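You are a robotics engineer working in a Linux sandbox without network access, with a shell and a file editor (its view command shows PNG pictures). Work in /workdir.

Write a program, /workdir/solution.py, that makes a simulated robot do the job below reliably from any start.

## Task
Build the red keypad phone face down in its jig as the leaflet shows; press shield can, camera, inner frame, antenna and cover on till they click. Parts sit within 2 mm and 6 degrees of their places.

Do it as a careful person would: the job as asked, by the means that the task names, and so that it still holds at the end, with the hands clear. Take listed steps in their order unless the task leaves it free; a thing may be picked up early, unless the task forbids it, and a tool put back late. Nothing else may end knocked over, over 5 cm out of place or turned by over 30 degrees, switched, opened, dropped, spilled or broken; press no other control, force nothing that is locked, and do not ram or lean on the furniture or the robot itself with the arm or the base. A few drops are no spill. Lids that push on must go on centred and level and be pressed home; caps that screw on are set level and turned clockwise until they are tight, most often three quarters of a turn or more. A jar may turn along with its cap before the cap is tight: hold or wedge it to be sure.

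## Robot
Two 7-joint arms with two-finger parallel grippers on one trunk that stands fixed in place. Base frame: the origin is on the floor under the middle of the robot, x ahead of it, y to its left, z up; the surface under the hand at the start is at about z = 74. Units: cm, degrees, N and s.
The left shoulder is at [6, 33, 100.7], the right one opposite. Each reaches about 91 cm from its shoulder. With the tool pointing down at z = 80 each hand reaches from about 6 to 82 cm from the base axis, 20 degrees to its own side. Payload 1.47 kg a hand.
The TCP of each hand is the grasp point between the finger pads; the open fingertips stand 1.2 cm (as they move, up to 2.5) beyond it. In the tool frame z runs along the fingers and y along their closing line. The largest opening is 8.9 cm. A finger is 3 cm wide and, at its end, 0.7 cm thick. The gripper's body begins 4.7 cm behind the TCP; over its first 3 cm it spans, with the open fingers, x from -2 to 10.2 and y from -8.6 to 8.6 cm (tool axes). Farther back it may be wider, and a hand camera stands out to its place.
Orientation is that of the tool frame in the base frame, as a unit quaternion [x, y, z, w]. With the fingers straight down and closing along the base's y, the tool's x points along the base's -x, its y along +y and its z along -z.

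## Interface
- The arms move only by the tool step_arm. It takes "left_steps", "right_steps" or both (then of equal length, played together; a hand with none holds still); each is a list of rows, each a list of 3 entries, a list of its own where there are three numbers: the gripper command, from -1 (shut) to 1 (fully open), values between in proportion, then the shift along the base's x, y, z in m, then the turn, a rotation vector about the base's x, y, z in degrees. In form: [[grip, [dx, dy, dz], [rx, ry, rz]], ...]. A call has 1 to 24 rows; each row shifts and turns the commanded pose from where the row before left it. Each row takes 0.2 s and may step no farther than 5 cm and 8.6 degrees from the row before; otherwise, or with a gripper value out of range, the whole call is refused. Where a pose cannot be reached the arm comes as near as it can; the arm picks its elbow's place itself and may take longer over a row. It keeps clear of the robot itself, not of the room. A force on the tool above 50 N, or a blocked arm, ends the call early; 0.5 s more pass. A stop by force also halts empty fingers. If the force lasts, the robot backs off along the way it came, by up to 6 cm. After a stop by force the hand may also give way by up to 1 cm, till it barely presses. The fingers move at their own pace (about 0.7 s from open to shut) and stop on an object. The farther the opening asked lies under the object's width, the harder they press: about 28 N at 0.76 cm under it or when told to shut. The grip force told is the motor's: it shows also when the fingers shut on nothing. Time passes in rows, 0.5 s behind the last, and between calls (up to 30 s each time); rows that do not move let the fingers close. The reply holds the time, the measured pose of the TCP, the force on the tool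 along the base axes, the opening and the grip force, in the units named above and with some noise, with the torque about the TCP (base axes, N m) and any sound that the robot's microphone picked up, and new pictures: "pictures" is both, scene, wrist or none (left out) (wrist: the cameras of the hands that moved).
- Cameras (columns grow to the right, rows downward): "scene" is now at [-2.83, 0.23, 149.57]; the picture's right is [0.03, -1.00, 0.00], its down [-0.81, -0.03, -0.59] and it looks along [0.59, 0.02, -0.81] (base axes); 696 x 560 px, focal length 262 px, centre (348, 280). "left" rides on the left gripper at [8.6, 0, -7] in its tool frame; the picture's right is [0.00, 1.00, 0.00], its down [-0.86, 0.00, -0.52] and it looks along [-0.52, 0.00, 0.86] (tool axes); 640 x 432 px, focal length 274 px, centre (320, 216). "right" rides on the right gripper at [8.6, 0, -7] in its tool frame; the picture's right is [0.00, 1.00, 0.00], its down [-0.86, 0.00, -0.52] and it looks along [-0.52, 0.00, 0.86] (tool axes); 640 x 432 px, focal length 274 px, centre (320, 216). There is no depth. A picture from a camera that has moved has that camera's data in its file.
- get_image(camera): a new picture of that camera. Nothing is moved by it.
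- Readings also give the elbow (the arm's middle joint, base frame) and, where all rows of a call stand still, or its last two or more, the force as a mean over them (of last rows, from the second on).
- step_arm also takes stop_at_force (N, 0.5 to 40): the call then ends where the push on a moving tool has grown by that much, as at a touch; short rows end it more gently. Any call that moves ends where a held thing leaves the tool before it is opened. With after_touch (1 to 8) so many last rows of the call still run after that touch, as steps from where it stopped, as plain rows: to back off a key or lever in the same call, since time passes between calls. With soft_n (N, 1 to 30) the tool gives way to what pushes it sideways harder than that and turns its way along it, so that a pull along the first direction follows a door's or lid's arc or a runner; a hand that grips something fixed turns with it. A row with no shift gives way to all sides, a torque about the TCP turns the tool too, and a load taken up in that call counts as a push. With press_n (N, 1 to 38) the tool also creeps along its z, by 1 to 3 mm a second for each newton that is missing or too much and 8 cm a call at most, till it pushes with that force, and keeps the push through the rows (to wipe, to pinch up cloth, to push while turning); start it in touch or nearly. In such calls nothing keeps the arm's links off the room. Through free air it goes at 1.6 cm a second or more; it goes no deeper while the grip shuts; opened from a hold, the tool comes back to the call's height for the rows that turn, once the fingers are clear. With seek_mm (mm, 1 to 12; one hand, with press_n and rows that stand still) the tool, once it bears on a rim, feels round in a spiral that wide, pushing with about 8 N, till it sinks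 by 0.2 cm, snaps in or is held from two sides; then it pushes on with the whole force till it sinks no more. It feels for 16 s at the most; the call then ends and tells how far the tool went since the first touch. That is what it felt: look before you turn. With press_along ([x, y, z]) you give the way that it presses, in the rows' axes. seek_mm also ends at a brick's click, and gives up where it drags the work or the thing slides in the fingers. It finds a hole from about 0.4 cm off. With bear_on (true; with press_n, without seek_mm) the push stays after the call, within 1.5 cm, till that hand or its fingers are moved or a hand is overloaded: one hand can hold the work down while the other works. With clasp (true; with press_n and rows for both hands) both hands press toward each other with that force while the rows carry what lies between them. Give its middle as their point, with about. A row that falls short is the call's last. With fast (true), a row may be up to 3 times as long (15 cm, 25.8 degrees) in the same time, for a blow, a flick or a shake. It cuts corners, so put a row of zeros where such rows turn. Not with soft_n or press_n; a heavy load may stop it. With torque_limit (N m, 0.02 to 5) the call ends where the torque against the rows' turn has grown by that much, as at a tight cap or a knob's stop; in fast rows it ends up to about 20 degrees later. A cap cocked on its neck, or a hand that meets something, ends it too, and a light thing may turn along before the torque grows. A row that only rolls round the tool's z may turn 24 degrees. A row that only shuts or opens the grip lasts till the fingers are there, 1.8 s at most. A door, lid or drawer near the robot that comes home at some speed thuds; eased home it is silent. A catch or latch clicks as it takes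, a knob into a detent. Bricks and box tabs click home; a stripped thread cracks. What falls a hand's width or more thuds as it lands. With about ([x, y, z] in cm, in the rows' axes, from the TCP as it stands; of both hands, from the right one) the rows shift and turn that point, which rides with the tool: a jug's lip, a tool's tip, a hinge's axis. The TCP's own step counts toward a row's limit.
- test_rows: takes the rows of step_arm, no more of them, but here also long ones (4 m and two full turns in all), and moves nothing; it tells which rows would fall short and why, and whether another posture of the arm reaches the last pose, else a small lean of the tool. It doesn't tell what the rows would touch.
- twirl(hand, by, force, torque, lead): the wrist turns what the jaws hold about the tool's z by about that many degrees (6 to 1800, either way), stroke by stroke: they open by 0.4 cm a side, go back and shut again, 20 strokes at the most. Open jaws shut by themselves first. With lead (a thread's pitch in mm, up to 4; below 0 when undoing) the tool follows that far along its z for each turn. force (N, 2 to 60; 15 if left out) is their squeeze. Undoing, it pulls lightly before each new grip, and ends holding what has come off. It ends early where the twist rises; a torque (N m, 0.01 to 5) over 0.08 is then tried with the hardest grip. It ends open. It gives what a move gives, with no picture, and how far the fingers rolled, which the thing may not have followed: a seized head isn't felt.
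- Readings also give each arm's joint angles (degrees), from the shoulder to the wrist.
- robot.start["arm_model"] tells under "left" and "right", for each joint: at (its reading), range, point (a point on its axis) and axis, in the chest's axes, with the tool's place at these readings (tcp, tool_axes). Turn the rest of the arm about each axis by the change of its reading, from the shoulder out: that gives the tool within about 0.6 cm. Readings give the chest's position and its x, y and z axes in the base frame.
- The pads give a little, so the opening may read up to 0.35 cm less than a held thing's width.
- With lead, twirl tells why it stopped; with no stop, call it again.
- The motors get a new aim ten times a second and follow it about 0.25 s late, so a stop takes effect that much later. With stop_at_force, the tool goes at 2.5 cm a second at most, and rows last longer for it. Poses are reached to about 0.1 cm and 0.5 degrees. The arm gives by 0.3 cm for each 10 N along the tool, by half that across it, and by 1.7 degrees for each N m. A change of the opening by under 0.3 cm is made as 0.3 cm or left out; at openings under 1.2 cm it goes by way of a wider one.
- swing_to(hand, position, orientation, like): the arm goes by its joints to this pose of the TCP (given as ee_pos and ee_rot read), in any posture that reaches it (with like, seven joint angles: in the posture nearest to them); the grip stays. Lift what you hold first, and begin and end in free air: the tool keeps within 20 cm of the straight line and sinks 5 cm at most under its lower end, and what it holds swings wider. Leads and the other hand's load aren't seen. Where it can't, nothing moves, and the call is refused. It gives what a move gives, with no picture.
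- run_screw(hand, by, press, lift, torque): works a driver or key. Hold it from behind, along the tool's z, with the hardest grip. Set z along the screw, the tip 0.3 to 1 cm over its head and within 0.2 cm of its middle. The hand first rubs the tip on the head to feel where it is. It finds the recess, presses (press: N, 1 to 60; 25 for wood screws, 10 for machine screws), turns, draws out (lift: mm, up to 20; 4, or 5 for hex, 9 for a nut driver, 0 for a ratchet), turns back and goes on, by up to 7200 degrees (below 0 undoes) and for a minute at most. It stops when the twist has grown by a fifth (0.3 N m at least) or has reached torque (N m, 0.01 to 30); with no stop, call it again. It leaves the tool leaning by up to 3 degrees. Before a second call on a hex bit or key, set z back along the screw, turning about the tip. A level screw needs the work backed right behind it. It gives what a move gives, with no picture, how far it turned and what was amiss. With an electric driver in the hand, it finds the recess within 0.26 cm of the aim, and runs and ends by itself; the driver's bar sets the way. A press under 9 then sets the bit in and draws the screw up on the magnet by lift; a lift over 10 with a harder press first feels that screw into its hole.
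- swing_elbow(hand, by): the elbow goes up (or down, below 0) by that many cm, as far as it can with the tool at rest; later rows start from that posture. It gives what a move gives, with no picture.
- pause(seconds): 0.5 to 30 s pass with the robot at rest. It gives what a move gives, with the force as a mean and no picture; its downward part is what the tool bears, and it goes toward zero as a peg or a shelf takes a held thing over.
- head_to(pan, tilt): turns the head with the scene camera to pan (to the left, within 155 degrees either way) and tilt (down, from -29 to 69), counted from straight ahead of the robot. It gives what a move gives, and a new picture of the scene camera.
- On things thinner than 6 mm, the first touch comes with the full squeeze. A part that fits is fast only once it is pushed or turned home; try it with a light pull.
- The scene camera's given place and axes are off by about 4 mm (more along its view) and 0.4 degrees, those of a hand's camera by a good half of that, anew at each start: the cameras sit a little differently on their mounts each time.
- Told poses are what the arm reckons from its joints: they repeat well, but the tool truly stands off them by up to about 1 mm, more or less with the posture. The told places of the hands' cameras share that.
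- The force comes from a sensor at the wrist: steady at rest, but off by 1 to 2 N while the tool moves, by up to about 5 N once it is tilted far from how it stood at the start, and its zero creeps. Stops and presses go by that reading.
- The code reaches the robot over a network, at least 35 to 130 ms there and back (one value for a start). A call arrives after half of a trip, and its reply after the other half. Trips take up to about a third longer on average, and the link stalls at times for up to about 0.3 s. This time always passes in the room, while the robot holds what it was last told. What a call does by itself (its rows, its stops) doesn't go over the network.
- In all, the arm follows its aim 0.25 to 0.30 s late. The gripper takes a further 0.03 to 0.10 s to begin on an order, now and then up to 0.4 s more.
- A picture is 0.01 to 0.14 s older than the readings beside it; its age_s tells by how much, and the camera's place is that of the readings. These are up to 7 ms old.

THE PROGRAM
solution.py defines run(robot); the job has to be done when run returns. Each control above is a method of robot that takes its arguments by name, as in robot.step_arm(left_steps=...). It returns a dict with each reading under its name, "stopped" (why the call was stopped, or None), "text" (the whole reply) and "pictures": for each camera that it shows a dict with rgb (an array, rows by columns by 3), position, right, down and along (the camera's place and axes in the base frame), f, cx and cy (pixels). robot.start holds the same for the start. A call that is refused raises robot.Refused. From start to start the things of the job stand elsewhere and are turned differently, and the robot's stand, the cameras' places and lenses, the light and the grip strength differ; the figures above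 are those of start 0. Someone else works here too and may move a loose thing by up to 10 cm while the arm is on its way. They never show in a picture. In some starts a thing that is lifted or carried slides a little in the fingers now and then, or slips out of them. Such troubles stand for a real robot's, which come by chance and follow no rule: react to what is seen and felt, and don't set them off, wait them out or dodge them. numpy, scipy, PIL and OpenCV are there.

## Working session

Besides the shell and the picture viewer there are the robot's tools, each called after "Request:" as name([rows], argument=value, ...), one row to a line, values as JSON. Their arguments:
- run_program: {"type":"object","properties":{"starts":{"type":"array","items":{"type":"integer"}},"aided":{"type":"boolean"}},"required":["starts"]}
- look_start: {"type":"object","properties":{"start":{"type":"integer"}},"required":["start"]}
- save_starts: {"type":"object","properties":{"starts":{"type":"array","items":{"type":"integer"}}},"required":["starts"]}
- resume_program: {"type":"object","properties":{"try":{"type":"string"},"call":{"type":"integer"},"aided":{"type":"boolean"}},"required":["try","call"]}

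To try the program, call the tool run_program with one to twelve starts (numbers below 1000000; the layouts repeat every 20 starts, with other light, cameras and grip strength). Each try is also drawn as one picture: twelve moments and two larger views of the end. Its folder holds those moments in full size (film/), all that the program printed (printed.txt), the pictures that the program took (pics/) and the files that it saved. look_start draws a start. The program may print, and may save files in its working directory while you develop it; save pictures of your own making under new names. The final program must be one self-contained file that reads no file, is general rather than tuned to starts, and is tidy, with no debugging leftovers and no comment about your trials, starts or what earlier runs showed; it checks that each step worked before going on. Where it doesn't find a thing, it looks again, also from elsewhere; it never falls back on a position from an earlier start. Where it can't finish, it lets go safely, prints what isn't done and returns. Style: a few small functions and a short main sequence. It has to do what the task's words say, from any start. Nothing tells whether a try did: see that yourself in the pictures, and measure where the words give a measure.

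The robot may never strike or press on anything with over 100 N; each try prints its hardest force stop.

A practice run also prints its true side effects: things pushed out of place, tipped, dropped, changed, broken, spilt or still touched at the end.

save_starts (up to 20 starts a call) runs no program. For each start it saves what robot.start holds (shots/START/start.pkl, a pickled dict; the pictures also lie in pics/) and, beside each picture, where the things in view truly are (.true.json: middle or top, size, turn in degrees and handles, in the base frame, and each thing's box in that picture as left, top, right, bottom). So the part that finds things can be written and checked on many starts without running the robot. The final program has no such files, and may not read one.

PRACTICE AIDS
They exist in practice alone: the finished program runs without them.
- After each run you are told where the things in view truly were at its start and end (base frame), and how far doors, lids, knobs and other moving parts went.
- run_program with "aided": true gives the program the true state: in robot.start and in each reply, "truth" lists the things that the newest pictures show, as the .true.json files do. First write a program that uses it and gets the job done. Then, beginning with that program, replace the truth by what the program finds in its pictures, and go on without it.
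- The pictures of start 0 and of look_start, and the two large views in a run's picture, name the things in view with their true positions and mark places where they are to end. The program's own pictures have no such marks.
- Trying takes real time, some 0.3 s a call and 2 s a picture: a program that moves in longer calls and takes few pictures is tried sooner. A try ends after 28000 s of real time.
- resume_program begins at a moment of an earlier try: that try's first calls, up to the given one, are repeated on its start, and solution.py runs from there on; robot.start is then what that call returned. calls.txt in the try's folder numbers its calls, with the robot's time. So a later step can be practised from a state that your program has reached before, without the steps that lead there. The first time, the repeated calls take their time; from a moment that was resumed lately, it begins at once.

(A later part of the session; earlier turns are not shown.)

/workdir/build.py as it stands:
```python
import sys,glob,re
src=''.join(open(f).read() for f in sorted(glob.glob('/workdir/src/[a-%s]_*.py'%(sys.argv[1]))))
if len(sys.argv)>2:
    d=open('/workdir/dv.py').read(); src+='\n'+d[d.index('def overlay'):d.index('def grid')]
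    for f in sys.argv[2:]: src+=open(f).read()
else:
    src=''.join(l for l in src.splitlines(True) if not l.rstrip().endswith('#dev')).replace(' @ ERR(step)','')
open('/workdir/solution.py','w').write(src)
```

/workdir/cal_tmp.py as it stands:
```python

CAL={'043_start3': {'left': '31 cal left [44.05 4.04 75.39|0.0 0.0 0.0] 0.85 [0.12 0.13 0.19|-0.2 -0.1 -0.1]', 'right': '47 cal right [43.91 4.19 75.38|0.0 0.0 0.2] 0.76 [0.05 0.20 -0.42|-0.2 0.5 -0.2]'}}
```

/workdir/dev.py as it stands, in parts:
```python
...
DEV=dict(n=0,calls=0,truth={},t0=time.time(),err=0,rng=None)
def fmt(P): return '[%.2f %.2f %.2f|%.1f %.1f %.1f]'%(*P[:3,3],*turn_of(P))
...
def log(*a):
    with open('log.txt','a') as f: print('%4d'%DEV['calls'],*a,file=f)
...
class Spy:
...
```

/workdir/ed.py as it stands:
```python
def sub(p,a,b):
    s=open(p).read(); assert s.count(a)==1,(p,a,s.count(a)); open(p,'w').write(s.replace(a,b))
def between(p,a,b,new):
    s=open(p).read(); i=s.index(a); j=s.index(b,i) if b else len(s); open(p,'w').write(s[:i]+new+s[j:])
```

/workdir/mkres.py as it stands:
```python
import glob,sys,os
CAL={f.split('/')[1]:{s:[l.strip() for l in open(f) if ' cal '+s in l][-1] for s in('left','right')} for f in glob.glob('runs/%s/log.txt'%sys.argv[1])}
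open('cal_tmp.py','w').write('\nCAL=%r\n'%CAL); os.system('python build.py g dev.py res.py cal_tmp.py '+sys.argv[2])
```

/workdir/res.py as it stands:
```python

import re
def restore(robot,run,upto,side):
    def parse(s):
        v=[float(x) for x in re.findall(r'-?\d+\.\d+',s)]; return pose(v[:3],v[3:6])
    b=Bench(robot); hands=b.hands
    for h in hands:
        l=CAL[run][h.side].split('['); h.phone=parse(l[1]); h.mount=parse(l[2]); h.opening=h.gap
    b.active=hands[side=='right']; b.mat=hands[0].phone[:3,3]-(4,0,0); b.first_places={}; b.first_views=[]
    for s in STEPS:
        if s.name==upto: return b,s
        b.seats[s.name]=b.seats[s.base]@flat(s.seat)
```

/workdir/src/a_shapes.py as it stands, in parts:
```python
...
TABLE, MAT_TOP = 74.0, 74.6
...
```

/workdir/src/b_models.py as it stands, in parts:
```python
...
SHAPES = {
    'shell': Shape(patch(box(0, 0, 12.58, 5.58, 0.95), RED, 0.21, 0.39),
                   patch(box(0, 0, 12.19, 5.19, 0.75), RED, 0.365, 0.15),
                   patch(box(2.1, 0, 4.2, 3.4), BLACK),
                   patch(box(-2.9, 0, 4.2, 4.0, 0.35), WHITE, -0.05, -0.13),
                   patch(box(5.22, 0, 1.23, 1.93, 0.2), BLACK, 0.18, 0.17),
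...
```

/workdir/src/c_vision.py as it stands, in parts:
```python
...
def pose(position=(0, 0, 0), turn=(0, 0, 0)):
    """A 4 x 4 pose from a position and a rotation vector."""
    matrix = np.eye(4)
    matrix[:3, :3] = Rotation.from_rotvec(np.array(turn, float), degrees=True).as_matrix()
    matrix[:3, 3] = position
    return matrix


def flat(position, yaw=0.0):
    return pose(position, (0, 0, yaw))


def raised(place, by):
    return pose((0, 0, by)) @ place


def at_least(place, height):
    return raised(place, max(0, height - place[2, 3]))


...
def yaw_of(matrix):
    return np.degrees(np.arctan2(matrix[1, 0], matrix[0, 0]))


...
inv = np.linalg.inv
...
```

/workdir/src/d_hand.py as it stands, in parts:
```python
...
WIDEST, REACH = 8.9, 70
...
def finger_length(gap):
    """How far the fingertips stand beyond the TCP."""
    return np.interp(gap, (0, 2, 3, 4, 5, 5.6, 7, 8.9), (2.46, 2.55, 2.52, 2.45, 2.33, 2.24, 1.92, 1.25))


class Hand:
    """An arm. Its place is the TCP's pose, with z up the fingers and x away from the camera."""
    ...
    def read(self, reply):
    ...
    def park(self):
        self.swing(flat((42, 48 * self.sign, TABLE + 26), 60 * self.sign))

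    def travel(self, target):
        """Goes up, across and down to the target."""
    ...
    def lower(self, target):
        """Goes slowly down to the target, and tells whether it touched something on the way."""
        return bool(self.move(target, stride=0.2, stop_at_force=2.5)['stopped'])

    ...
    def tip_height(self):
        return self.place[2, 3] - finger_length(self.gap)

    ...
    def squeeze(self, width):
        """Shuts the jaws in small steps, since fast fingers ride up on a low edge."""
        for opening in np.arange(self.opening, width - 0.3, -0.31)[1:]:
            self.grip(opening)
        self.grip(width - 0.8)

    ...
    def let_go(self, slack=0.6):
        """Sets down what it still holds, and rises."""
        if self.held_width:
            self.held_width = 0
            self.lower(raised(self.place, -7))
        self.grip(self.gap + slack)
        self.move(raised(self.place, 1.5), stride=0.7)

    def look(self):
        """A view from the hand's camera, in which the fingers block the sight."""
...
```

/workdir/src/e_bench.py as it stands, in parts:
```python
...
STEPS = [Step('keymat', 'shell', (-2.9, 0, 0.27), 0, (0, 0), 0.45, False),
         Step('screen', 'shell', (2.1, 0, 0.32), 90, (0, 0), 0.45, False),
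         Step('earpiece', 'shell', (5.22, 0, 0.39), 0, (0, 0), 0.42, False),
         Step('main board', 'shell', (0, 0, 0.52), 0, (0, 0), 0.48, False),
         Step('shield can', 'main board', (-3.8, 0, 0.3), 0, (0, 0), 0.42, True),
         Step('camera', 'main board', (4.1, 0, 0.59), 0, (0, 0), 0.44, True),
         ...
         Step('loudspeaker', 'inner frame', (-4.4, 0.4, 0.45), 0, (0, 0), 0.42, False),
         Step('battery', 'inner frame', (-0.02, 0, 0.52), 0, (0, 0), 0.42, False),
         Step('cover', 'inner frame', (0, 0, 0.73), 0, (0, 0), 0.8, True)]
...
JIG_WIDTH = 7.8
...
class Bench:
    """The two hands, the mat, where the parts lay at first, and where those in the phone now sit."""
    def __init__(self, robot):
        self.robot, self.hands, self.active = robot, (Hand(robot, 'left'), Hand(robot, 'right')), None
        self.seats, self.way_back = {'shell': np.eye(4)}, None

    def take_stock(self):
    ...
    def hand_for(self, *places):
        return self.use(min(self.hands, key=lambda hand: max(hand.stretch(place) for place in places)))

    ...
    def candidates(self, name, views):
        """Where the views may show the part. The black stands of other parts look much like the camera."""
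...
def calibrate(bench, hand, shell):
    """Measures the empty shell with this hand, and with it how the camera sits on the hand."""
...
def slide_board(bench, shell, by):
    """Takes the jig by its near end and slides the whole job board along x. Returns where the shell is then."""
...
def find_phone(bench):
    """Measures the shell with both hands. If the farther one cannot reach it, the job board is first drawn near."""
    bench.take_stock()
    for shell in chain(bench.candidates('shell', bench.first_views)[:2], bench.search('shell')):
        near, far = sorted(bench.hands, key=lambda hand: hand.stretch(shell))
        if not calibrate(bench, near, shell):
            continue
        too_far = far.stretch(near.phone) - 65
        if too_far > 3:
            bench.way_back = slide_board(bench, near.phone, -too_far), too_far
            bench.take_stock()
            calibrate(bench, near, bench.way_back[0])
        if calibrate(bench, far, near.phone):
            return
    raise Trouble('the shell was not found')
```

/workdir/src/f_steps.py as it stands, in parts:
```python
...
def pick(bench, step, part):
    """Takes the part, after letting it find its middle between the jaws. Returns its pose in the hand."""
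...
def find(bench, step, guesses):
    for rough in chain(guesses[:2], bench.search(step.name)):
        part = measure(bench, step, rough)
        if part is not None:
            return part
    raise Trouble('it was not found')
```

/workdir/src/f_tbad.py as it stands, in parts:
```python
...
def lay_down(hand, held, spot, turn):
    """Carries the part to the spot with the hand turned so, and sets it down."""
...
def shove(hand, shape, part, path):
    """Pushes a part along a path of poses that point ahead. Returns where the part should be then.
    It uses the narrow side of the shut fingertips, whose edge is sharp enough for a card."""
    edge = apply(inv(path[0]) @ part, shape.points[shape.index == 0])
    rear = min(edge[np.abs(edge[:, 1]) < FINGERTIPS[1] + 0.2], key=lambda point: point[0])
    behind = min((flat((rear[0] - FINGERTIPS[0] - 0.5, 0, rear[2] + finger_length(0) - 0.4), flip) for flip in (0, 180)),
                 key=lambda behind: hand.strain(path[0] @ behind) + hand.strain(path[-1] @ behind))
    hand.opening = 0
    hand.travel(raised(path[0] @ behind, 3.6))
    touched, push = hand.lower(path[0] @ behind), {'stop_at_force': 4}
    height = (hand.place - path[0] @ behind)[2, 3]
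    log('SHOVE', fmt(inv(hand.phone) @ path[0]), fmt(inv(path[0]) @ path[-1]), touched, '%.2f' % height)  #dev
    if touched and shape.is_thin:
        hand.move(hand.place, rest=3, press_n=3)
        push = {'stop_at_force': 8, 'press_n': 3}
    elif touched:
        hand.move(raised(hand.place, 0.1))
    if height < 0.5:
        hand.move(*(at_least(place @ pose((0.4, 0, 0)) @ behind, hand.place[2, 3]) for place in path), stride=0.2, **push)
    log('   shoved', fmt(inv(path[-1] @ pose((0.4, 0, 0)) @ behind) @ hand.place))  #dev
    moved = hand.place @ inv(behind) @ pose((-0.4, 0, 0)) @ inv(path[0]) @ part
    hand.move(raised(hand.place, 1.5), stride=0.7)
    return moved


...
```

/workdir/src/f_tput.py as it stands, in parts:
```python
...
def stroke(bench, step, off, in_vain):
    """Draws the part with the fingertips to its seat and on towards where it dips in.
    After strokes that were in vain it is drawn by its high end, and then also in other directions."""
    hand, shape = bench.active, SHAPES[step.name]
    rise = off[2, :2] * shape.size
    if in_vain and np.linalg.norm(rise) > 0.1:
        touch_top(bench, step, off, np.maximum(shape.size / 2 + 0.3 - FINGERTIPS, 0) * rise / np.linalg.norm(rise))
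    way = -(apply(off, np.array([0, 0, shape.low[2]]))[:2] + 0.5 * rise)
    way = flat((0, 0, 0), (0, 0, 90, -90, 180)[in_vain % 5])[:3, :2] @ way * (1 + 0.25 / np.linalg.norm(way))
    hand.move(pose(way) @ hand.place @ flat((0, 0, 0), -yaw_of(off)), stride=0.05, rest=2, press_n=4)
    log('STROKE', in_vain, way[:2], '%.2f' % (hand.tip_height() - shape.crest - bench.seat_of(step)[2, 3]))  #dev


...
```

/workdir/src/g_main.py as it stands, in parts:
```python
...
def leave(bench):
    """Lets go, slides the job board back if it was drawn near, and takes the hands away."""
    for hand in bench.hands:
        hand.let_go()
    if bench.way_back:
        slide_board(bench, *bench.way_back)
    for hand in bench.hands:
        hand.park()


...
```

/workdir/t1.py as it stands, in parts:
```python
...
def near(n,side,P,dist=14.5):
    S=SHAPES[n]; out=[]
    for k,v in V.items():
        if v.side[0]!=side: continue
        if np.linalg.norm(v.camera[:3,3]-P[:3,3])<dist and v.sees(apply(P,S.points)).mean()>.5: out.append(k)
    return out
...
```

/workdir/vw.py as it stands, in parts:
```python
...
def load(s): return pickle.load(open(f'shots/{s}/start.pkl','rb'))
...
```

View /workdir/runs/048_start37/film.png

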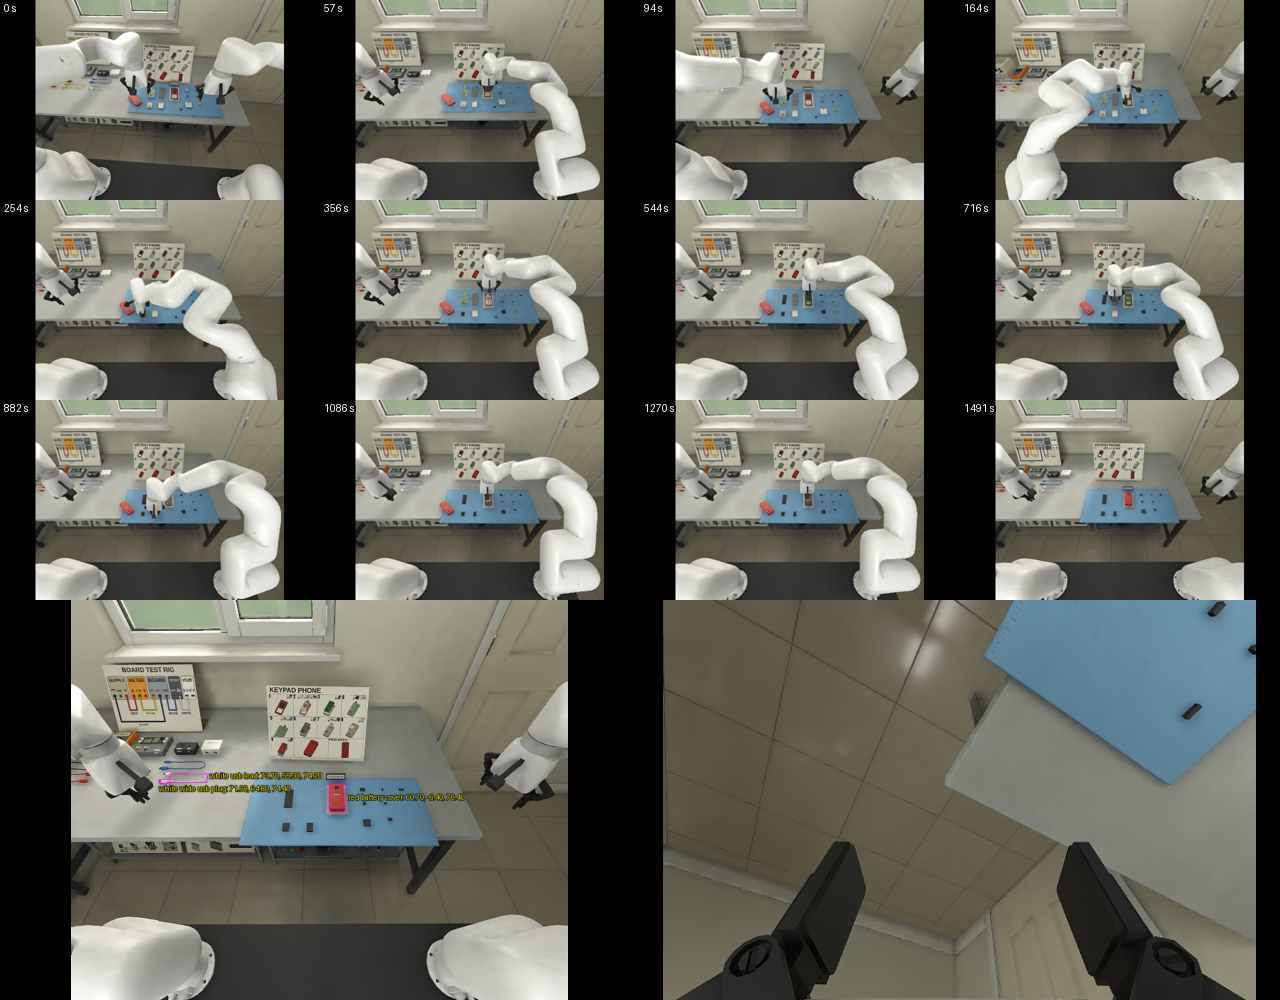

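```bash
cd /workdir && cat > expG.py <<'EOF'

def run(robot):
    robot=Spy(robot); bench,step=restore(robot,'048_start37','cover','left')
    _move=Hand.move
    def move(self,*t,**k):
        r=_move(self,*t,**k); log(fmt(self.place),self.gap,r[self.side+'_force'],r[self.side+'_finger_force'],(r['stopped'] or '')[:90]); return r
    Hand.move=move
    slide_board(bench,bench.hands[1].phone,8.6)
EOF
python mkres.py 048_start37 expG.py
```

```text
(no output)
```

Request:
resume_program(try="048_start37", call=983)

```text
start 37: the program ran to its end; ended at 1496 s after 12 calls; force stops 0; side effects: none; picture: runs/049_start37/film.png
truly, at the start (base frame, cm): gold earpiece middle [67.0, -24.5, 75.5], turned -90.0 degrees; small screen middle [56.0, 12.5, 75.5], turned -90.0 degrees; white keymat middle [58.0, -16.5, 75.5], turned -90.0 degrees; green main board middle [69.5, 12.5, 75.5], turned -90.0 degrees; blue vibration motor middle [74.0, -24.5, 75.6], turned -90.0 degrees; yellow sim card middle [59.5, -25.0, 75.3], turned -90.0 degrees; round loudspeaker middle [67.0, -16.5, 75.5], turned -90.0 degrees; white battery pack middle [56.0, 4.0, 75.5], turned -90.0 degrees; shield can middle [74.0, -16.5, 75.2], turned -90.0 degrees; square camera middle [53.6, -10.8, 75.0], turned -165.0 degrees; grey inner frame middle [69.5, 4.0, 75.0], turned -90.0 degrees; orange antenna middle [74.0, -32.0, 75.5], turned -90.0 degrees; red battery cover middle [60.8, 24.7, 75.4], turned 131.0 degrees; blue job board middle [65.0, -6.0, 75.9], turned -90.0 degrees; red face shell middle [69.0, -6.0, 75.9], turned -90.0 degrees
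truly, at the end (base frame, cm): gold earpiece middle [65.8, -6.4, 75.6], turned -91.0 degrees; small screen middle [62.7, -6.3, 75.6], turned -91.0 degrees; white keymat middle [57.7, -6.3, 75.5], turned -90.0 degrees; green main board middle [60.6, -6.3, 76.0], turned -91.0 degrees; blue vibration motor middle [64.4, -8.1, 76.2], turned -90.0 degrees; yellow sim card middle [51.2, -25.8, 75.3], turned -87.0 degrees; round loudspeaker middle [58.6, -17.9, 75.3], turned -99.0 degrees; white battery pack middle [60.1, -6.0, 77.0], turned -91.0 degrees; shield can middle [56.8, -6.3, 76.1], turned -91.0 degrees; square camera middle [64.7, -6.4, 76.4], turned 179.0 degrees; grey inner frame middle [60.6, -6.3, 76.3], turned -90.0 degrees; orange antenna middle [65.5, -32.4, 75.5], turned -89.0 degrees; red battery cover middle [60.6, -6.3, 76.6], turned -91.0 degrees; blue job board middle [56.6, -6.3, 75.9], turned -91.0 degrees; red face shell middle [60.6, -6.3, 75.9], turned -91.0 degrees; keypad phone leaflet middle [93.9, 1.1, 87.3], turned -93.0 degrees
```

```bash
cd /workdir && cat runs/049_start37/log.txt | cut -c1-170
```

```text
   1 [60.48 -6.29 92.04|0.3 1.5 -0.0] 0.61 [1.3, 1.9, -0.7] 0.0 
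   3 [54.95 -6.37 78.39|-0.1 -0.1 -0.3] 8.88 [0.3, 0.1, -0.3] 0.1 
   4 [55.11 -6.34 76.43|-0.1 0.3 -0.5] 8.88 [0.3, -0.1, -0.1] 0.1 
   5 [55.10 -6.43 76.42|-0.1 0.3 -0.5] 8.61 [0.2, -0.3, 0.0] 0.1 
   6 [55.10 -6.43 76.42|-0.1 0.3 -0.5] 8.29 [0.2, -0.2, -0.1] 0.1 
   7 [55.10 -6.38 76.48|-0.0 0.3 -0.5] 8.03 [0.2, 1.7, 0.8] 1.2 
   8 [55.09 -6.26 76.54|0.2 0.3 -0.5] 7.81 [-0.3, 2.3, 2.1] 3.9 
   9 [55.09 -6.26 76.52|0.5 0.2 -0.6] 7.81 [-0.4, 3.5, 2.2] 22.1 
  10 [55.45 -6.29 76.41|-0.0 0.8 -0.5] 7.81 [6.9, 5.3, -0.2] 21.2 stopped in row 5 (right hand): the force on the tool changed by as much as was asked; the 
  11 [55.40 -6.33 76.41|-0.0 0.8 -0.6] 8.88 [0.0, 0.0, -0.3] 0.1 
  12 [55.19 -6.41 77.98|-0.0 0.3 -0.6] 8.88 [0.0, -0.1, -0.3] 0.2 
```

```bash
cd /workdir; ls -d runs/* | tail -3; grep -n "def slide_board" -A14 src/e_bench.py; ls runs/049_start37/film | head -20
```

```text
runs/048_start89
runs/048_start90
runs/049_start37
118:def slide_board(bench, shell, by):
119-    """Takes the jig by its near end and slides the whole job board along x. Returns where the shell is then."""
120-    hand, near_end = bench.hand_for(shell), shell @ pose((-5.5, 0, 0))
121-    grasp = flat((*near_end[:2, 3], MAT_TOP + 0.15 + finger_length(JIG_WIDTH)), yaw_of(shell))
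122-    hand.opening = WIDEST
123-    hand.travel(raised(grasp, 2))
124-    hand.lower(grasp)
125-    hand.squeeze(JIG_WIDTH)
126-    hand.move(pose((by, 0, 0)) @ grasp, stride=0.4, stop_at_force=25)
127-    moved = hand.place @ inv(grasp) @ shell
128-    hand.let_go(slack=1.1)
129-    return flat((*moved[:2, 3], shell[2, 3]), yaw_of(moved))
130-
131-
132-def find_phone(bench):
00_0s.png
01_57s.png
02_96s.png
03_173s.png
04_242s.png
05_375s.png
06_514s.png
07_739s.png
08_867s.png
09_1069s.png
10_1249s.png
11_1496s.png
```

```bash
cd /workdir && cat > expG.py <<'EOF'

def run(robot):
    robot=Spy(robot); bench=Bench(robot)
    for h in bench.hands: h.park()
    _move=Hand.move
    def move(self,*t,**k):
        r=_move(self,*t,**k)
        if V[0] and (k or r['stopped']): log(fmt(self.place),self.gap,r[self.side+'_force'],r[self.side+'_wrist_torque'],(r['stopped'] or '')[:60])
        return r
    Hand.move=move; V=[1]
    shell=flat((69.05,-6.03,75.4))
    shell=slide_board(bench,shell,-8.6); log('drawn',fmt(shell))
    hand=bench.active
    for lift in (0,0.15,0.3,0.5):
        near_end=shell@pose((-5.5,0,0))
        grasp = flat((*near_end[:2, 3], MAT_TOP + 0.15 + finger_length(JIG_WIDTH)), yaw_of(shell))
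        hand.opening = WIDEST; hand.travel(raised(grasp, 2)); hand.lower(grasp); hand.squeeze(JIG_WIDTH)
        log('LIFT',lift)
        hand.move(raised(grasp,lift),stride=.4)
        for k in range(1,4):
            if hand.move(pose((.7*k,0,lift))@grasp,stride=.2,stop_at_force=30)['stopped']: break
        moved = hand.place @ inv(grasp) @ shell; hand.let_go(slack=1.1); shell=flat((*moved[:2, 3], shell[2, 3]), yaw_of(moved)); log('now',fmt(shell))
    hand.travel(flat((30,-6,84))); hand.look(); hand.travel(flat((40,-44,80),-90)); hand.look()
EOF
python build.py g dev.py expG.py
```

```text
(no output)
```

Request:
run_program(starts=[17], aided=true)

```text
start 17: the program ran to its end; ended at 116 s after 70 calls; force stops 0; side effects: none; picture: runs/050_start17/film.png
truly, at the start (base frame, cm): gold earpiece middle [67.0, -24.5, 75.5], turned -90.0 degrees; small screen middle [56.0, 12.5, 75.5], turned -90.0 degrees; white keymat middle [58.0, -16.5, 75.5], turned -90.0 degrees; green main board middle [69.5, 12.5, 75.5], turned -90.0 degrees; blue vibration motor middle [74.0, -24.5, 75.6], turned -90.0 degrees; yellow sim card middle [59.5, -25.0, 75.3], turned -90.0 degrees; round loudspeaker middle [67.0, -16.5, 75.5], turned -90.0 degrees; white battery pack middle [56.0, 4.0, 75.5], turned -90.0 degrees; shield can middle [74.0, -16.5, 75.2], turned -90.0 degrees; square camera middle [53.6, -10.8, 75.0], turned -165.0 degrees; grey inner frame middle [69.5, 4.0, 75.0], turned -90.0 degrees; orange antenna middle [74.0, -32.0, 75.5], turned -90.0 degrees; red battery cover middle [60.8, 24.7, 75.4], turned 131.0 degrees; blue job board middle [65.0, -6.0, 75.9], turned -90.0 degrees; red face shell middle [69.0, -6.0, 75.9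], turned -90.0 degrees
truly, at the end (base frame, cm): gold earpiece middle [68.1, -24.8, 75.5], turned -89.0 degrees; small screen middle [56.5, 12.1, 75.5], turned -89.0 degrees; white keymat middle [58.9, -16.9, 75.5], turned -89.0 degrees; green main board middle [70.0, 12.3, 75.5], turned -89.0 degrees; blue vibration motor middle [75.0, -24.7, 75.6], turned -89.0 degrees; yellow sim card middle [60.6, -25.4, 75.3], turned -89.0 degrees; round loudspeaker middle [67.9, -16.7, 75.5], turned -89.0 degrees; white battery pack middle [56.6, 3.6, 75.5], turned -89.0 degrees; shield can middle [74.9, -16.6, 75.2], turned -89.0 degrees; square camera middle [54.4, -11.3, 75.0], turned -164.0 degrees; grey inner frame middle [70.1, 3.8, 75.0], turned -89.0 degrees; red battery cover middle [61.1, 24.5, 75.4], turned 132.0 degrees; white usb lead middle [73.7, 55.3, 74.2]; white wide usb plug middle [71.6, 64.8, 74.4], turned 0.0 degrees
```

```bash
cd /workdir && cat runs/050_start17/log.txt | cut -c1-170; ls runs/050_start17/pics
```

```text
   6 [63.58 -6.04 76.40|0.0 -0.2 0.0] 8.87 [-0.1, 0.0, 0.1] [0.0, -0.01, 0.0] 
  12 [55.39 -6.24 76.39|-0.1 -0.3 -0.3] 7.79 [6.0, -0.3, -0.1] [-0.5, -0.13, -0.48] 
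  14 [55.00 -5.98 77.95|0.0 0.2 0.1] 8.87 [-0.1, 0.0, -0.2] [0.0, -0.01, 0.0] 
  14 drawn [60.90 -6.27 75.40|0.0 0.0 -0.3]
  16 [55.42 -6.29 76.44|0.1 -0.1 -0.5] 8.87 [0.0, 0.1, 0.0] [-0.01, 0.0, 0.0] 
  21 LIFT 0
  22 [55.39 -6.23 76.42|0.1 0.1 -0.5] 7.79 [-1.0, 4.1, 1.9] [-1.59, -0.06, -0.76] 
  23 [55.45 -6.21 76.31|-0.2 0.9 -0.5] 7.79 [-12.8, 0.7, 4.6] [0.37, 0.22, -0.02] 
  24 [56.65 -6.14 76.21|0.0 0.5 0.1] 7.79 [-14.2, 1.6, 3.7] [-0.95, -0.12, -0.42] 
  25 [57.67 -6.25 76.24|0.1 -0.1 0.2] 7.79 [-8.7, -1.7, -0.2] [1.23, 0.36, 0.46] 
  27 [58.31 -6.37 78.08|0.2 -0.8 -0.3] 8.87 [-0.2, 0.1, -0.3] [-0.01, -0.03, 0.0] 
  27 now [63.17 -6.23 75.40|0.0 0.0 0.2]
  29 [57.66 -6.23 76.39|-0.1 0.1 0.3] 8.87 [-0.2, 0.0, 0.0] [-0.01, -0.03, 0.01] 
  34 LIFT 0.15
  35 [57.62 -6.24 76.39|-0.1 -0.1 0.2] 7.79 [-0.4, 2.0, -2.3] [0.38, -0.19, 0.5] 
  36 [57.80 -6.23 76.39|-0.2 0.7 0.2] 7.79 [-12.0, 1.2, 0.7] [-1.48, -0.23, -0.3] 
  37 [59.01 -6.18 76.31|0.1 0.5 0.5] 7.79 [-12.0, -1.1, 1.0] [-0.9, -0.31, -0.61] 
  38 [59.86 -6.25 76.32|-0.1 -0.2 0.5] 7.79 [-4.9, 1.6, -5.6] [1.01, -0.28, 1.17] 
  40 [60.39 -6.36 78.61|-0.1 -1.0 0.0] 8.87 [-0.2, -0.1, -0.3] [0.01, -0.03, 0.0] 
  40 now [65.36 -6.21 75.40|0.0 0.0 0.5]
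  42 [59.92 -6.19 76.36|0.2 -0.2 0.5] 8.87 [-0.2, 0.0, -0.1] [0.0, -0.03, 0.0] 
  47 LIFT 0.3
  48 [59.83 -6.26 76.37|-0.1 -0.2 0.3] 7.79 [2.6, -1.0, -6.5] [0.32, -0.07, 0.55] 
  49 [60.08 -6.16 76.47|0.0 0.9 0.5] 7.79 [-6.0, -1.9, -6.3] [-0.63, -0.29, 0.04] 
  50 [61.34 -6.14 76.53|0.0 0.3 0.8] 7.79 [-7.2, -0.1, -0.5] [-1.14, -0.33, -0.93] 
  51 [62.11 -6.39 76.60|0.3 -0.2 0.7] 7.79 [-4.0, -0.4, -9.7] [-0.59, 0.2, -0.43] 
  53 [62.39 -6.32 78.91|0.3 -0.9 0.1] 8.87 [0.0, 0.1, -0.3] [-0.02, 0.0, 0.0] 
  53 now [67.61 -6.32 75.40|0.0 0.0 0.7]
  55 [62.14 -6.31 76.38|0.1 0.1 0.9] 8.87 [0.0, -0.1, 0.0] [0.01, 0.0, 0.01] 
  60 LIFT 0.5
  61 [61.98 -6.39 76.39|-0.2 -0.1 0.5] 7.79 [1.5, -3.7, -9.6] [1.54, 0.02, 0.58] 
  62 [62.63 -6.35 76.48|-0.1 0.3 0.7] 7.79 [-1.1, 1.8, -16.8] [-0.42, -0.1, 0.17] 
  63 [63.50 -6.51 76.64|0.2 1.0 0.7] 7.79 [-0.2, 0.0, -20.4] [-0.17, 0.3, 0.0] 
  64 [64.33 -6.38 77.61|0.2 -0.6 0.8] 7.79 [0.8, 0.5, -19.1] [-0.15, 0.39, 0.02] 
  66 [64.60 -6.26 79.58|0.5 -1.4 0.9] 8.87 [-0.2, 0.0, -0.3] [-0.01, -0.03, 0.0] 
  66 now [69.84 -6.30 75.40|0.0 0.0 0.8]
  68 [30.01 -5.98 83.97|0.2 -0.2 0.1] 8.87 [0.0, -0.1, -0.2] [0.01, 0.0, 0.0] 
  70 [39.94 -44.02 80.09|-0.0 0.5 -90.2] 8.87 [0.0, -0.1, -0.1] [0.01, 0.0, 0.01] 
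000_left.json
000_left.png
000_right.json
000_right.png
000_scene.json
000_scene.png
086_right.json
086_right.png
088_right.json
088_right.png
```

```bash
cd /workdir && grep shoved runs/048_start89/log.txt | awk '{print $1,$3,$5}' | cut -d'|' -f1 | tr '\n' ';'; echo; grep -i "stop" runs/048_start89/calls.txt | head; sed -n 364,367p runs/048_start89/calls.txt; cat runs/048_start89/printed.txt | tail -3
```

```text
357 [-7.51 0.23;366 [-10.95 0.24;375 [-11.12 0.29;384 [-11.15 0.28;393 [-10.94 0.27;402 [-11.23 0.29;411 [-9.57 0.33;430 [-11.21 0.25;439 [-11.12 0.31;448 [-10.92 0.28;458 [-5.64 0.34;467 [-7.55 0.30;476 [-6.00 0.26;485 [-4.88 0.29;504 [-5.06 0.24;513 [-4.72 0.28;522 [-4.48 0.27;531 [-4.65 0.25;540 [-4.09 0.29;549 [-3.92 0.24;558 [-1.39 0.30;577 [-1.74 0.28;586 [-1.48 0.25;595 [-1.80 0.27;604 [-1.75 0.29;613 [-1.70 0.28;622 [-1.59 0.23;631 [-1.83 0.30;650 [-1.42 0.27;659 [-1.57 0.24;668 [-1.81 0.24;677 [-1.71 0.28;686 [-1.68 0.22;695 [-1.82 0.27;704 [-1.28 0.27;723 [-1.59 0.22;732 [-1.18 0.28;741 [-1.32 0.29;750 [-1.70 0.25;759 [-1.62 0.22;768 [-1.54 0.29;777 [-1.44 0.20;796 [-1.66 0.29;805 [-1.60 0.28;814 [-1.51 0.27;823 [-1.64 0.27;832 [-1.67 0.29;841 [-1.57 0.29;850 [-1.52 0.28;869 [-1.60 0.26;878 [-1.51 0.28;887 [-1.54 0.28;896 [-1.64 0.29;905 [-1.50 0.28;914 [-1.59 0.27;923 [-1.23 0.25;
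364 542.8 s step_arm
365 544.2 s step_arm
366 545.4 s step_arm
367 546.8 s step_arm
sim card: it could not be pushed to the edge of the mat
sim card: it could not be pushed to the edge of the mat
Stopped at the sim card: it could not be put in. Not put in: sim card, motor, inner frame, antenna, loudspeaker, battery, cover
```

```bash
cd /workdir && cat > e1.py <<'EOF'
from ed import *
p='src/e_bench.py'
between(p,'def slide_board','def find_phone','''def slide_board(bench, shell, to_x):
    """Takes the jig by its near end and slides the whole job board along x. Returns where the shell is then."""
    hand, near_end = bench.hand_for(shell), shell @ pose((-5.5, 0, 0))
    grasp = flat((*near_end[:2, 3], MAT_TOP + 0.15 + finger_length(JIG_WIDTH)), yaw_of(shell))
    hand.opening = WIDEST
    hand.travel(raised(grasp, 2))
    hand.lower(grasp)
    hand.squeeze(JIG_WIDTH)
    for _ in range(4):
        if not hand.move(raised(hand.place, 0.1), pose((to_x - shell[0, 3], 0, 0.2)) @ grasp,
                         stride=0.3, stop_at_force=35)['stopped']:
            break
    moved = hand.place @ inv(grasp) @ shell
    hand.let_go(slack=1.1)
    return flat((*moved[:2, 3], shell[2, 3]), yaw_of(moved))


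''')
sub(p,'''            bench.way_back = slide_board(bench, near.phone, -too_far), too_far
            bench.take_stock()
            calibrate(bench, near, bench.way_back[0])
''','''            bench.drawn_from = near.phone[0, 3]
            shell = slide_board(bench, near.phone, bench.drawn_from - too_far)
            bench.take_stock()
            calibrate(bench, near, shell)
''')
sub(p,"self.seats, self.way_back =","self.seats, self.drawn_from =")
sub('src/g_main.py','''    if bench.way_back:
        slide_board(bench, *bench.way_back)
''','''    if bench.drawn_from:
        slide_board(bench, bench.active.phone, bench.drawn_from)
''')
EOF
python e1.py; cat > expG.py <<'EOF'

def run(robot):
    robot=Spy(robot); bench=Bench(robot); find_phone(bench); S={s.name:s for s in STEPS}
    for s in STEPS: bench.seats[s.name]=bench.seats[s.base]@flat(s.seat)
    step=S['sim card']; shape=SHAPES['sim card']
    part=find(bench,step,bench.candidates('sim card',bench.first_views)); held=pick(bench,step,part); hand=bench.active
    spot=lay_down(hand,held,flat((37.7,-26.5,74.7)),np.eye(4))
    def where():
        hand.move(raised(hand.place,1.5),stride=.7); hand.opening=6; hand.move(at_least(hand.place,81)); hand.look(); t=DEV['truth']['yellow sim card']
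        return flat((t['centre'][0]-.05,t['centre'][1],t['centre'][2]+.08),(t['yaw']+270)%360-180)
    card=where()
    for stride,opt in [(.2,dict(press_n=3)),(.2,dict(press_n=2)),(.2,dict(press_n=3,stop_at_force=15)),(.2,dict()),(.1,dict(press_n=3)),(.2,dict(press_n=1)),(.2,dict(press_n=3,soft_n=8)),(.2,dict()),(.2,dict(press_n=1))]:
        s=-1 if card[1,3]>-36 else 1
        way=card@flat((0,0,0),90*s); hand.opening=0
        start=min((way@flat((-1.25-1.5-.5,0,finger_length(0)-.4),f) for f in (0,180)),key=hand.strain)
        hand.travel(raised(start,1.5)); hand.lower(start); hand.move(hand.place,rest=3,press_n=opt.get('press_n',3)); t0=hand.tip_height(); p=hand.place; out=''
        for k in (1,2,3):
            r=hand.move(pose(way[:3,0]*1.1)@hand.place,stride=stride,rest=0,**opt); out+=' %s %.2f %s'%(r['right_force'],hand.tip_height(),'S' if r['stopped'] else '')
        went=(hand.place-p)[:2,3]
        new=where(); log(stride,opt,'%.2f'%t0,out,went,fmt(inv(card)@new)); card=new
EOF
python build.py g dev.py expG.py
```

```text
(no output)
```

Request:
run_program(starts=[9], aided=true)

```text
start 9: the program ran to its end; ended at 279 s after 154 calls; force stops 0; side effects: none; picture: runs/051_start9/film.png
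truly, at the start (base frame, cm): gold earpiece middle [42.0, -29.5, 75.5], turned -90.0 degrees; small screen middle [31.0, 7.5, 75.5], turned -90.0 degrees; white keymat middle [33.0, -21.5, 75.5], turned -90.0 degrees; green main board middle [44.5, 7.5, 75.5], turned -90.0 degrees; blue vibration motor middle [49.0, -29.5, 75.6], turned -90.0 degrees; yellow sim card middle [34.5, -30.0, 75.3], turned -90.0 degrees; round loudspeaker middle [42.0, -21.5, 75.5], turned -90.0 degrees; white battery pack middle [31.0, -1.0, 75.5], turned -90.0 degrees; shield can middle [49.0, -21.5, 75.2], turned -90.0 degrees; square camera middle [52.7, -33.5, 75.0], turned -12.0 degrees; grey inner frame middle [47.9, 22.6, 75.0], turned -148.0 degrees; orange antenna middle [49.0, -37.0, 75.5], turned -90.0 degrees; red battery cover middle [32.2, 16.9, 75.4], turned 111.0 degrees; red face shell middle [44.0, -11.0, 75.9], turned -90.0 degrees; blue job board middle [40.0, -11.0, 75.9], turned -90.0 degrees; keypad phone leaflet middle [70.6, -10.8, 87.3], turned -93.0 degrees
truly, at the end (base frame, cm): gold earpiece middle [42.0, -29.5, 75.5], turned -90.0 degrees; small screen middle [31.0, 7.5, 75.5], turned -90.0 degrees; white keymat middle [33.0, -21.5, 75.5], turned -90.0 degrees; green main board middle [44.5, 7.5, 75.5], turned -90.0 degrees; blue vibration motor middle [49.0, -29.5, 75.6], turned -90.0 degrees; yellow sim card middle [38.2, -35.3, 74.6], turned -79.0 degrees; round loudspeaker middle [42.0, -21.5, 75.5], turned -90.0 degrees; white battery pack middle [31.0, -1.0, 75.5], turned -90.0 degrees; shield can middle [49.0, -21.5, 75.2], turned -90.0 degrees; square camera middle [52.7, -33.5, 75.0], turned -12.0 degrees; grey inner frame middle [47.9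, 22.6, 75.0], turned -148.0 degrees; orange antenna middle [49.0, -37.0, 75.5], turned -90.0 degrees; red battery cover middle [32.2, 16.9, 75.4], turned 111.0 degrees; white usb lead middle [48.7, 50.3, 74.2]; blue job board middle [40.0, -11.0, 75.9], turned -90.0 degrees; red face shell middle [44.0, -11.0, 75.9], turned -90.0 degrees
```

```bash
cd /workdir && tail -n 10 runs/051_start9/log.txt | cut -c1-220
```

```text
  65    lay at [-6.32 -15.65 -0.64|0.0 0.0 -0.1]
  82 0.2 {'press_n': 3} 74.59  [0.4, 0.0, 3.3] 74.60  [-0.2, 0.6, 3.8] 74.59  [0.2, 0.3, 2.8] 74.60  [ 0.05 -3.19] [0.00 -2.80 0.00|0.0 0.0 0.0]
  91 0.2 {'press_n': 2} 74.57  [0.2, 0.1, 0.6] 74.58  [-1.2, 2.0, 3.9] 74.59  [0.0, -0.6, 1.9] 74.57  [-0.01 -3.21] [0.10 -2.80 0.00|0.0 0.0 11.0]
 100 0.2 {'press_n': 3, 'stop_at_force': 15} 74.58  [0.0, 1.4, 2.9] 74.58  [0.5, 0.8, 3.2] 74.57  [-0.9, 2.3, 4.7] 74.60  [ 0.51 -3.26] [0.04 -2.96 0.00|0.0 0.0 0.0]
 109 0.2 {} 74.57  [0.1, 0.1, 0.2] 74.58  [0.1, 0.2, 0.2] 74.61  [0.1, 0.0, 0.6] 74.60  [ 0.54 -3.2 ] [-0.02 -2.75 0.00|0.0 0.0 0.0]
 118 0.1 {'press_n': 3} 74.56  [-0.4, -3.1, 3.5] 74.57  [0.2, -1.4, 3.1] 74.60  [0.1, -1.1, 3.4] 74.57  [-0.71  3.26] [0.04 2.84 0.00|0.0 0.0 0.0]
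 127 0.2 {'press_n': 1} 74.58  [0.5, -0.1, 0.3] 74.58  [0.3, 0.0, 0.2] 74.59  [0.0, 0.1, 0.2] 74.60  [ 0.51 -3.26] [0.05 -2.86 0.00|0.0 0.0 0.0]
 136 0.2 {'press_n': 3, 'soft_n': 8} 74.59  [-0.6, -1.3, 3.9] 74.57  [-0.6, -0.9, 4.2] 74.59  [0.5, -1.0, 2.7] 74.57  [-0.51  3.23] [0.02 2.75 0.00|0.0 0.0 0.0]
 145 0.2 {} 74.58  [0.0, 1.0, 2.9] 74.58  [-0.3, 1.1, 3.3] 74.58  [-0.2, 0.4, 3.5] 74.57  [ 0.56 -3.25] [-0.26 -2.90 0.00|0.0 0.0 0.0]
 154 0.2 {'press_n': 1} 74.58  [-0.1, 0.0, 0.6] 74.57  [0.2, 0.1, 0.5] 74.61  [0.1, -0.3, 2.9] 74.57  [-0.46  3.25] [-0.07 2.76 0.00|0.0 0.0 0.0]
```

```bash
cd /workdir && sed -i "s/hand.move(hand.place, rest=3, press_n=3)/hand.move(hand.place, rest=3, press_n=2)/; s/{'stop_at_force': 8, 'press_n': 3}/{'stop_at_force': 20, 'press_n': 2}/" src/f_tbad.py && cat > st.py <<'EOF'
import sys,glob,re,numpy as np,collections
np.set_printoptions(precision=2,suppress=True,linewidth=200)
D=collections.defaultdict(list)
for f in sorted(glob.glob('runs/%s/log.txt'%sys.argv[1])):
    for blk in open(f).read().split('===== ')[1:]:
        name=re.match(r'[a-z ]+',blk).group().strip()
        v=lambda p:[[float(x) for x in re.findall(r'-?\d+\.\d+',l.split(p)[1])] for l in blk.splitlines() if p in l]
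        if not v('LOOK') or not v(' down '): continue
        L=v('LOOK'); D[name].append((f.split('start')[1][:-8],v(' down ')[0][0],L[0],L[-1],blk.count('STROKE'),v('FEEL')[-1][0],v(' held ')[0],min(x[-1] for x in v('found'))))
for n,r in D.items():
    a=np.array([x[2] for x in r]); b=np.array([x[3] for x in r]); h=np.array([x[6] for x in r])
    print('%-12s'%n,'str',''.join(str(min(9,x[4])) for x in r),'first',a[:,:2].mean(0),a[:,:2].std(0),'last',b[:,:2].mean(0),'held',h[:,:2].mean(0),h[:,:2].std(0),'feel %.2f..%.2f'%(min(x[5] for x in r),max(x[5] for x in r)),'minshare held %.2f look %.2f found %.2f'%(h[:,6].min(),b[:,6].min(),min(x[7] for x in r)))
EOF
python st.py '048*'; grep -h -A8 "===== battery" runs/048*/log.txt | grep "held\|down\|LOOK" | cut -c6-60 | paste - - - | head -14
```

```text
keymat       str 011001000000 first [0.01 0.  ] [0.03 0.04] last [-0.01  0.01] held [-0.02  0.01] [0.03 0.05] feel -0.04..0.02 minshare held 0.94 look 0.83 found 0.91
screen       str 100100000111 first [-0.01 -0.  ] [0.02 0.04] last [-0.01  0.01] held [0.   0.01] [0.05 0.05] feel -0.03..0.02 minshare held 0.73 look 0.86 found 0.70
earpiece     str 100100000000 first [-0.    0.02] [0.03 0.03] last [0.   0.02] held [ 0.01 -0.02] [0.06 0.05] feel -0.02..0.03 minshare held 0.71 look 0.65 found 0.60
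main board   str 000000000000 first [-0.01  0.01] [0.01 0.02] last [-0.01  0.01] held [-0.02  0.01] [0.03 0.05] feel -0.04..0.03 minshare held 0.76 look 0.80 found 0.82
shield can   str 00000000000 first [0.01 0.  ] [0.02 0.01] last [0.01 0.  ] held [ 0.01 -0.  ] [0.04 0.06] feel 0.07..0.14 minshare held 0.87 look 0.73 found 0.80
camera       str 000010001000 first [ 0. -0.] [0.03 0.01] last [ 0. -0.] held [0.02 0.05] [0.03 0.07] feel 0.07..0.12 minshare held 0.45 look 0.64 found 0.71
sim card     str 11111010101 first [-0.02 -0.04] [0.07 0.08] last [-0.02  0.  ] held [-0.03 -0.01] [0.07 0.06] feel -0.02..0.02 minshare held 0.74 look 0.93 found 0.91
motor        str 00000000000 first [-0.03 -0.03] [0.04 0.04] last [-0.03 -0.03] held [ 0.01 -0.  ] [0.06 0.05] feel -0.02..0.02 minshare held 0.70 look 0.75 found 0.84
inner frame  str 00000100000 first [ 0.01 -0.  ] [0.04 0.05] last [ 0.01 -0.  ] held [-0.02  0.  ] [0.03 0.04] feel 0.09..0.14 minshare held 0.84 look 0.77 found 0.10
antenna      str 00000000000 first [ 0.02 -0.03] [0.02 0.01] last [ 0.02 -0.03] held [-0.01 -0.03] [0.02 0.06] feel 0.10..0.15 minshare held 0.34 look 0.80 found 0.89
loudspeaker  str 00000000000 first [ 0. -0.] [0.02 0.03] last [ 0. -0.] held [ 0.   -0.04] [0.04 0.06] feel -0.03..0.04 minshare held 0.68 look 0.77 found 0.79
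battery      str 90210110110 first [ 0.04 -0.01] [0.03 0.02] last [ 0.02 -0.01] held [-0.03  0.  ] [0.03 0.05] feel -0.01..0.03 minshare held 0.74 look 0.68 found 0.68
cover        str 00000000000 first [ 0.03 -0.01] [0.06 0.06] last [ 0.03 -0.01] held [ 0. -0.] [0.04 0.05] feel 0.11..0.15 minshare held 0.87 look 0.88 found 0.68
held [-0.02 -0.12 0.01|0.1 -0.3 -0.1] 0.77	down 0.33 [0.08 0.06]	LOOK [0.03 0.04 0.16|4.0 -0.8 0.1] 0.77 
held [0.02 0.04 -0.00|0.2 -0.1 -0.2] 0.94	down -0.00 [0.05 0.02]	LOOK [0.05 0.00 -0.00|0.4 -0.1 0.4] 0.91 
held [-0.06 0.01 -0.01|-0.0 -0.1 0.3] 0.74	down 0.36 [0.09 0.08]	LOOK [0.00 0.01 0.26|-0.7 -0.5 0.2] 0.73 
held [-0.05 0.05 -0.01|-0.1 0.1 0.3] 0.82	down 0.33 [0.02 0.08]	LOOK [0.10 -0.01 0.12|0.0 -3.3 0.2] 0.93 
held [-0.04 -0.01 0.01|-0.6 -0.3 0.1] 0.77	down 0.03 [ 0.04 -0.03]	LOOK [0.08 -0.04 -0.05|0.1 -0.2 0.3] 0.87 
held [-0.02 0.06 0.00|-0.3 -0.3 0.1] 0.85	down 0.31 [ 0.07 -0.02]	LOOK [0.00 -0.02 0.16|-3.7 -0.5 0.1] 0.77 
held [0.00 -0.05 0.01|0.1 -0.3 0.3] 0.92	down 0.24 [0.05 0.07]	LOOK [0.03 -0.00 -0.03|0.1 -0.1 -0.1] 0.92 
held [-0.05 0.03 -0.00|0.2 -0.6 0.6] 0.88	down 0.33 [ 0.07 -0.03]	LOOK [0.02 -0.03 0.17|-3.7 -0.5 -0.2] 0.86 
held [-0.06 0.03 -0.01|0.1 0.2 0.1] 0.84	down 0.32 [ 0.01 -0.  ]	LOOK [0.08 -0.03 0.19|0.0 -3.4 0.0] 0.87 
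held [-0.03 0.04 -0.01|0.5 -0.1 0.2] 0.84	down 0.04 [-0.01  0.01]	LOOK [-0.01 0.00 0.06|0.0 -0.2 0.1] 0.87 
```

```bash
cd /workdir && cat > e1.py <<'EOF'
from ed import *
p='src/f_tput.py'
sub(p,'''    hand.move(pose(way) @ hand.place @ flat((0, 0, 0), -yaw_of(off)), stride=0.05, rest=2, press_n=4)
''','''    force = 4 if shape.is_thin else 4 + 4 * min(in_vain, 2)
    hand.move(pose(way) @ hand.place @ flat((0, 0, 0), -yaw_of(off)), stride=0.05, rest=2, press_n=force)
''')
sub(p,"it is drawn by its high end, and then","it is drawn harder and by its high end, and then")
sub('src/e_bench.py',"(-0.02, 0, 0.52)","(-0.03, 0, 0.52)") if "(-0.02, 0, 0.52)" in open('src/e_bench.py').read() else None
EOF
python e1.py; cat dd.py t18.py | head -40; python t18.py | tail -30
```

```text
from ld import *
import ld
for f in sorted(glob.glob('/workdir/src/[ef]_*.py')): exec(compile(open(f).read(),f,'exec'),ld.__dict__)
ld.log=lambda *a:None; ld.show=lambda *a:None; ld.truth=lambda *a:''
from ld import *
def unpack(d):
    v=View.__new__(View); v.__dict__.update(d); v.rgb=d['rgb'].astype('f4'); return v
def cases(pat='032*',name='*'):
    for f in sorted(glob.glob('/workdir/runs/%s/drop_%s.pkl'%(pat,name.replace(' ','_')))):
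        d=pickle.load(open(f,'rb')); d['v1']=[unpack(v) for v in d['v1']]; d['v2']=[unpack(v) for v in d['v2']]; d['id']=f.split('start')[1].split('/')[0]; d['dir']=f.rsplit('/',1)[0]
        yield d
def crop(v,p,r,size=200):
    c=v.project(np.array(p,float)); s=r*v.focal/np.linalg.norm(v.camera[:3,3]-p)
    M=np.array([[size/2/s,0,size/2-c[0]*size/2/s],[0,size/2/s,size/2-c[1]*size/2/s]])
    return cv2.warpAffine(v.rgb,M,(size,size),flags=cv2.INTER_CUBIC).clip(0,255).astype('u1')
def sheet(ims,n,f='/workdir/v/a.png'):
    ims=ims+[np.zeros_like(ims[0])]*(-len(ims)%n); cv2.imwrite(f,np.vstack([np.hstack(ims[i:i+n]) for i in range(0,len(ims),n)])[...,::-1])
from dd import *
ims=[]
for d in cases():
    t=d['truth']
    if t and t['tilt']>60:
        for v in d['v2']:
            im=crop(v,t['centre'],2.2,220).copy(); cv2.putText(im,'%s %s t%d'%(d['name'][:6],d['id'],t['tilt']),(3,14),0,.5,(255,255,0),1); ims.append(im)
sheet(ims,6)
```

```bash
cd /workdir && cat > t20.py <<'EOF'
import pickle,glob,numpy as np,collections
D=collections.defaultdict(list)
for f in sorted(glob.glob('runs/032*/drop_*.pkl')):
    d=pickle.load(open(f,'rb')); t=d['truth']
    D[d['name']].append('?' if not t else '%d%s'%(t['tilt'],'m' if t['foot_top_z'][0]<74.7 else 'h'))
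for n,v in D.items(): print('%-12s'%n,' '.join(v))
EOF
python t20.py; grep -h -B3 "TROUBLE it slipped" runs/0{2,48}*/log.txt | grep -c slipped; grep -h "slipped" runs/0{0,1,2,48}*/printed.txt | sort | uniq -c
```

```text
antenna      0m 0m 0m 180m 180m 0h 0m 0m
battery      0h 0h 14h 17m 0h 9h 7h 6h
camera       0m 0m 0m 0m 0m 0m 94h
cover        6m 7m 12m 3h 10m 10h 7m
earpiece     0h 0m 0h 0m 0h 0m 0m 0m
inner frame  11m 25m 24m 5h 0m 0m 20m
keymat       21m 0m 0h 0h 28m 7m 0m 6h
loudspeaker  142m 15h 0h 12m 13h 10m 0m 180m
main board   0h 27m 29m 15m 11m 2h 0h 5h
motor        90m 0h 90m 0m 0h 180m 0m 0h
screen       22m 0h 23m 18m 17m 23m 0h 0m
shield can   0h 15m 23m 0m 0m 0m 0m 180m
sim card     180m 0m 0h 0m 17h 17m 0h 0m
8
      1 battery: it slipped out of the fingers
      1 earpiece: it slipped out of the fingers
      2 keymat: it slipped out of the fingers
      1 screen: it slipped out of the fingers
      1 shield can: it slipped out of the fingers
      2 sim card: it slipped out of the fingers
```

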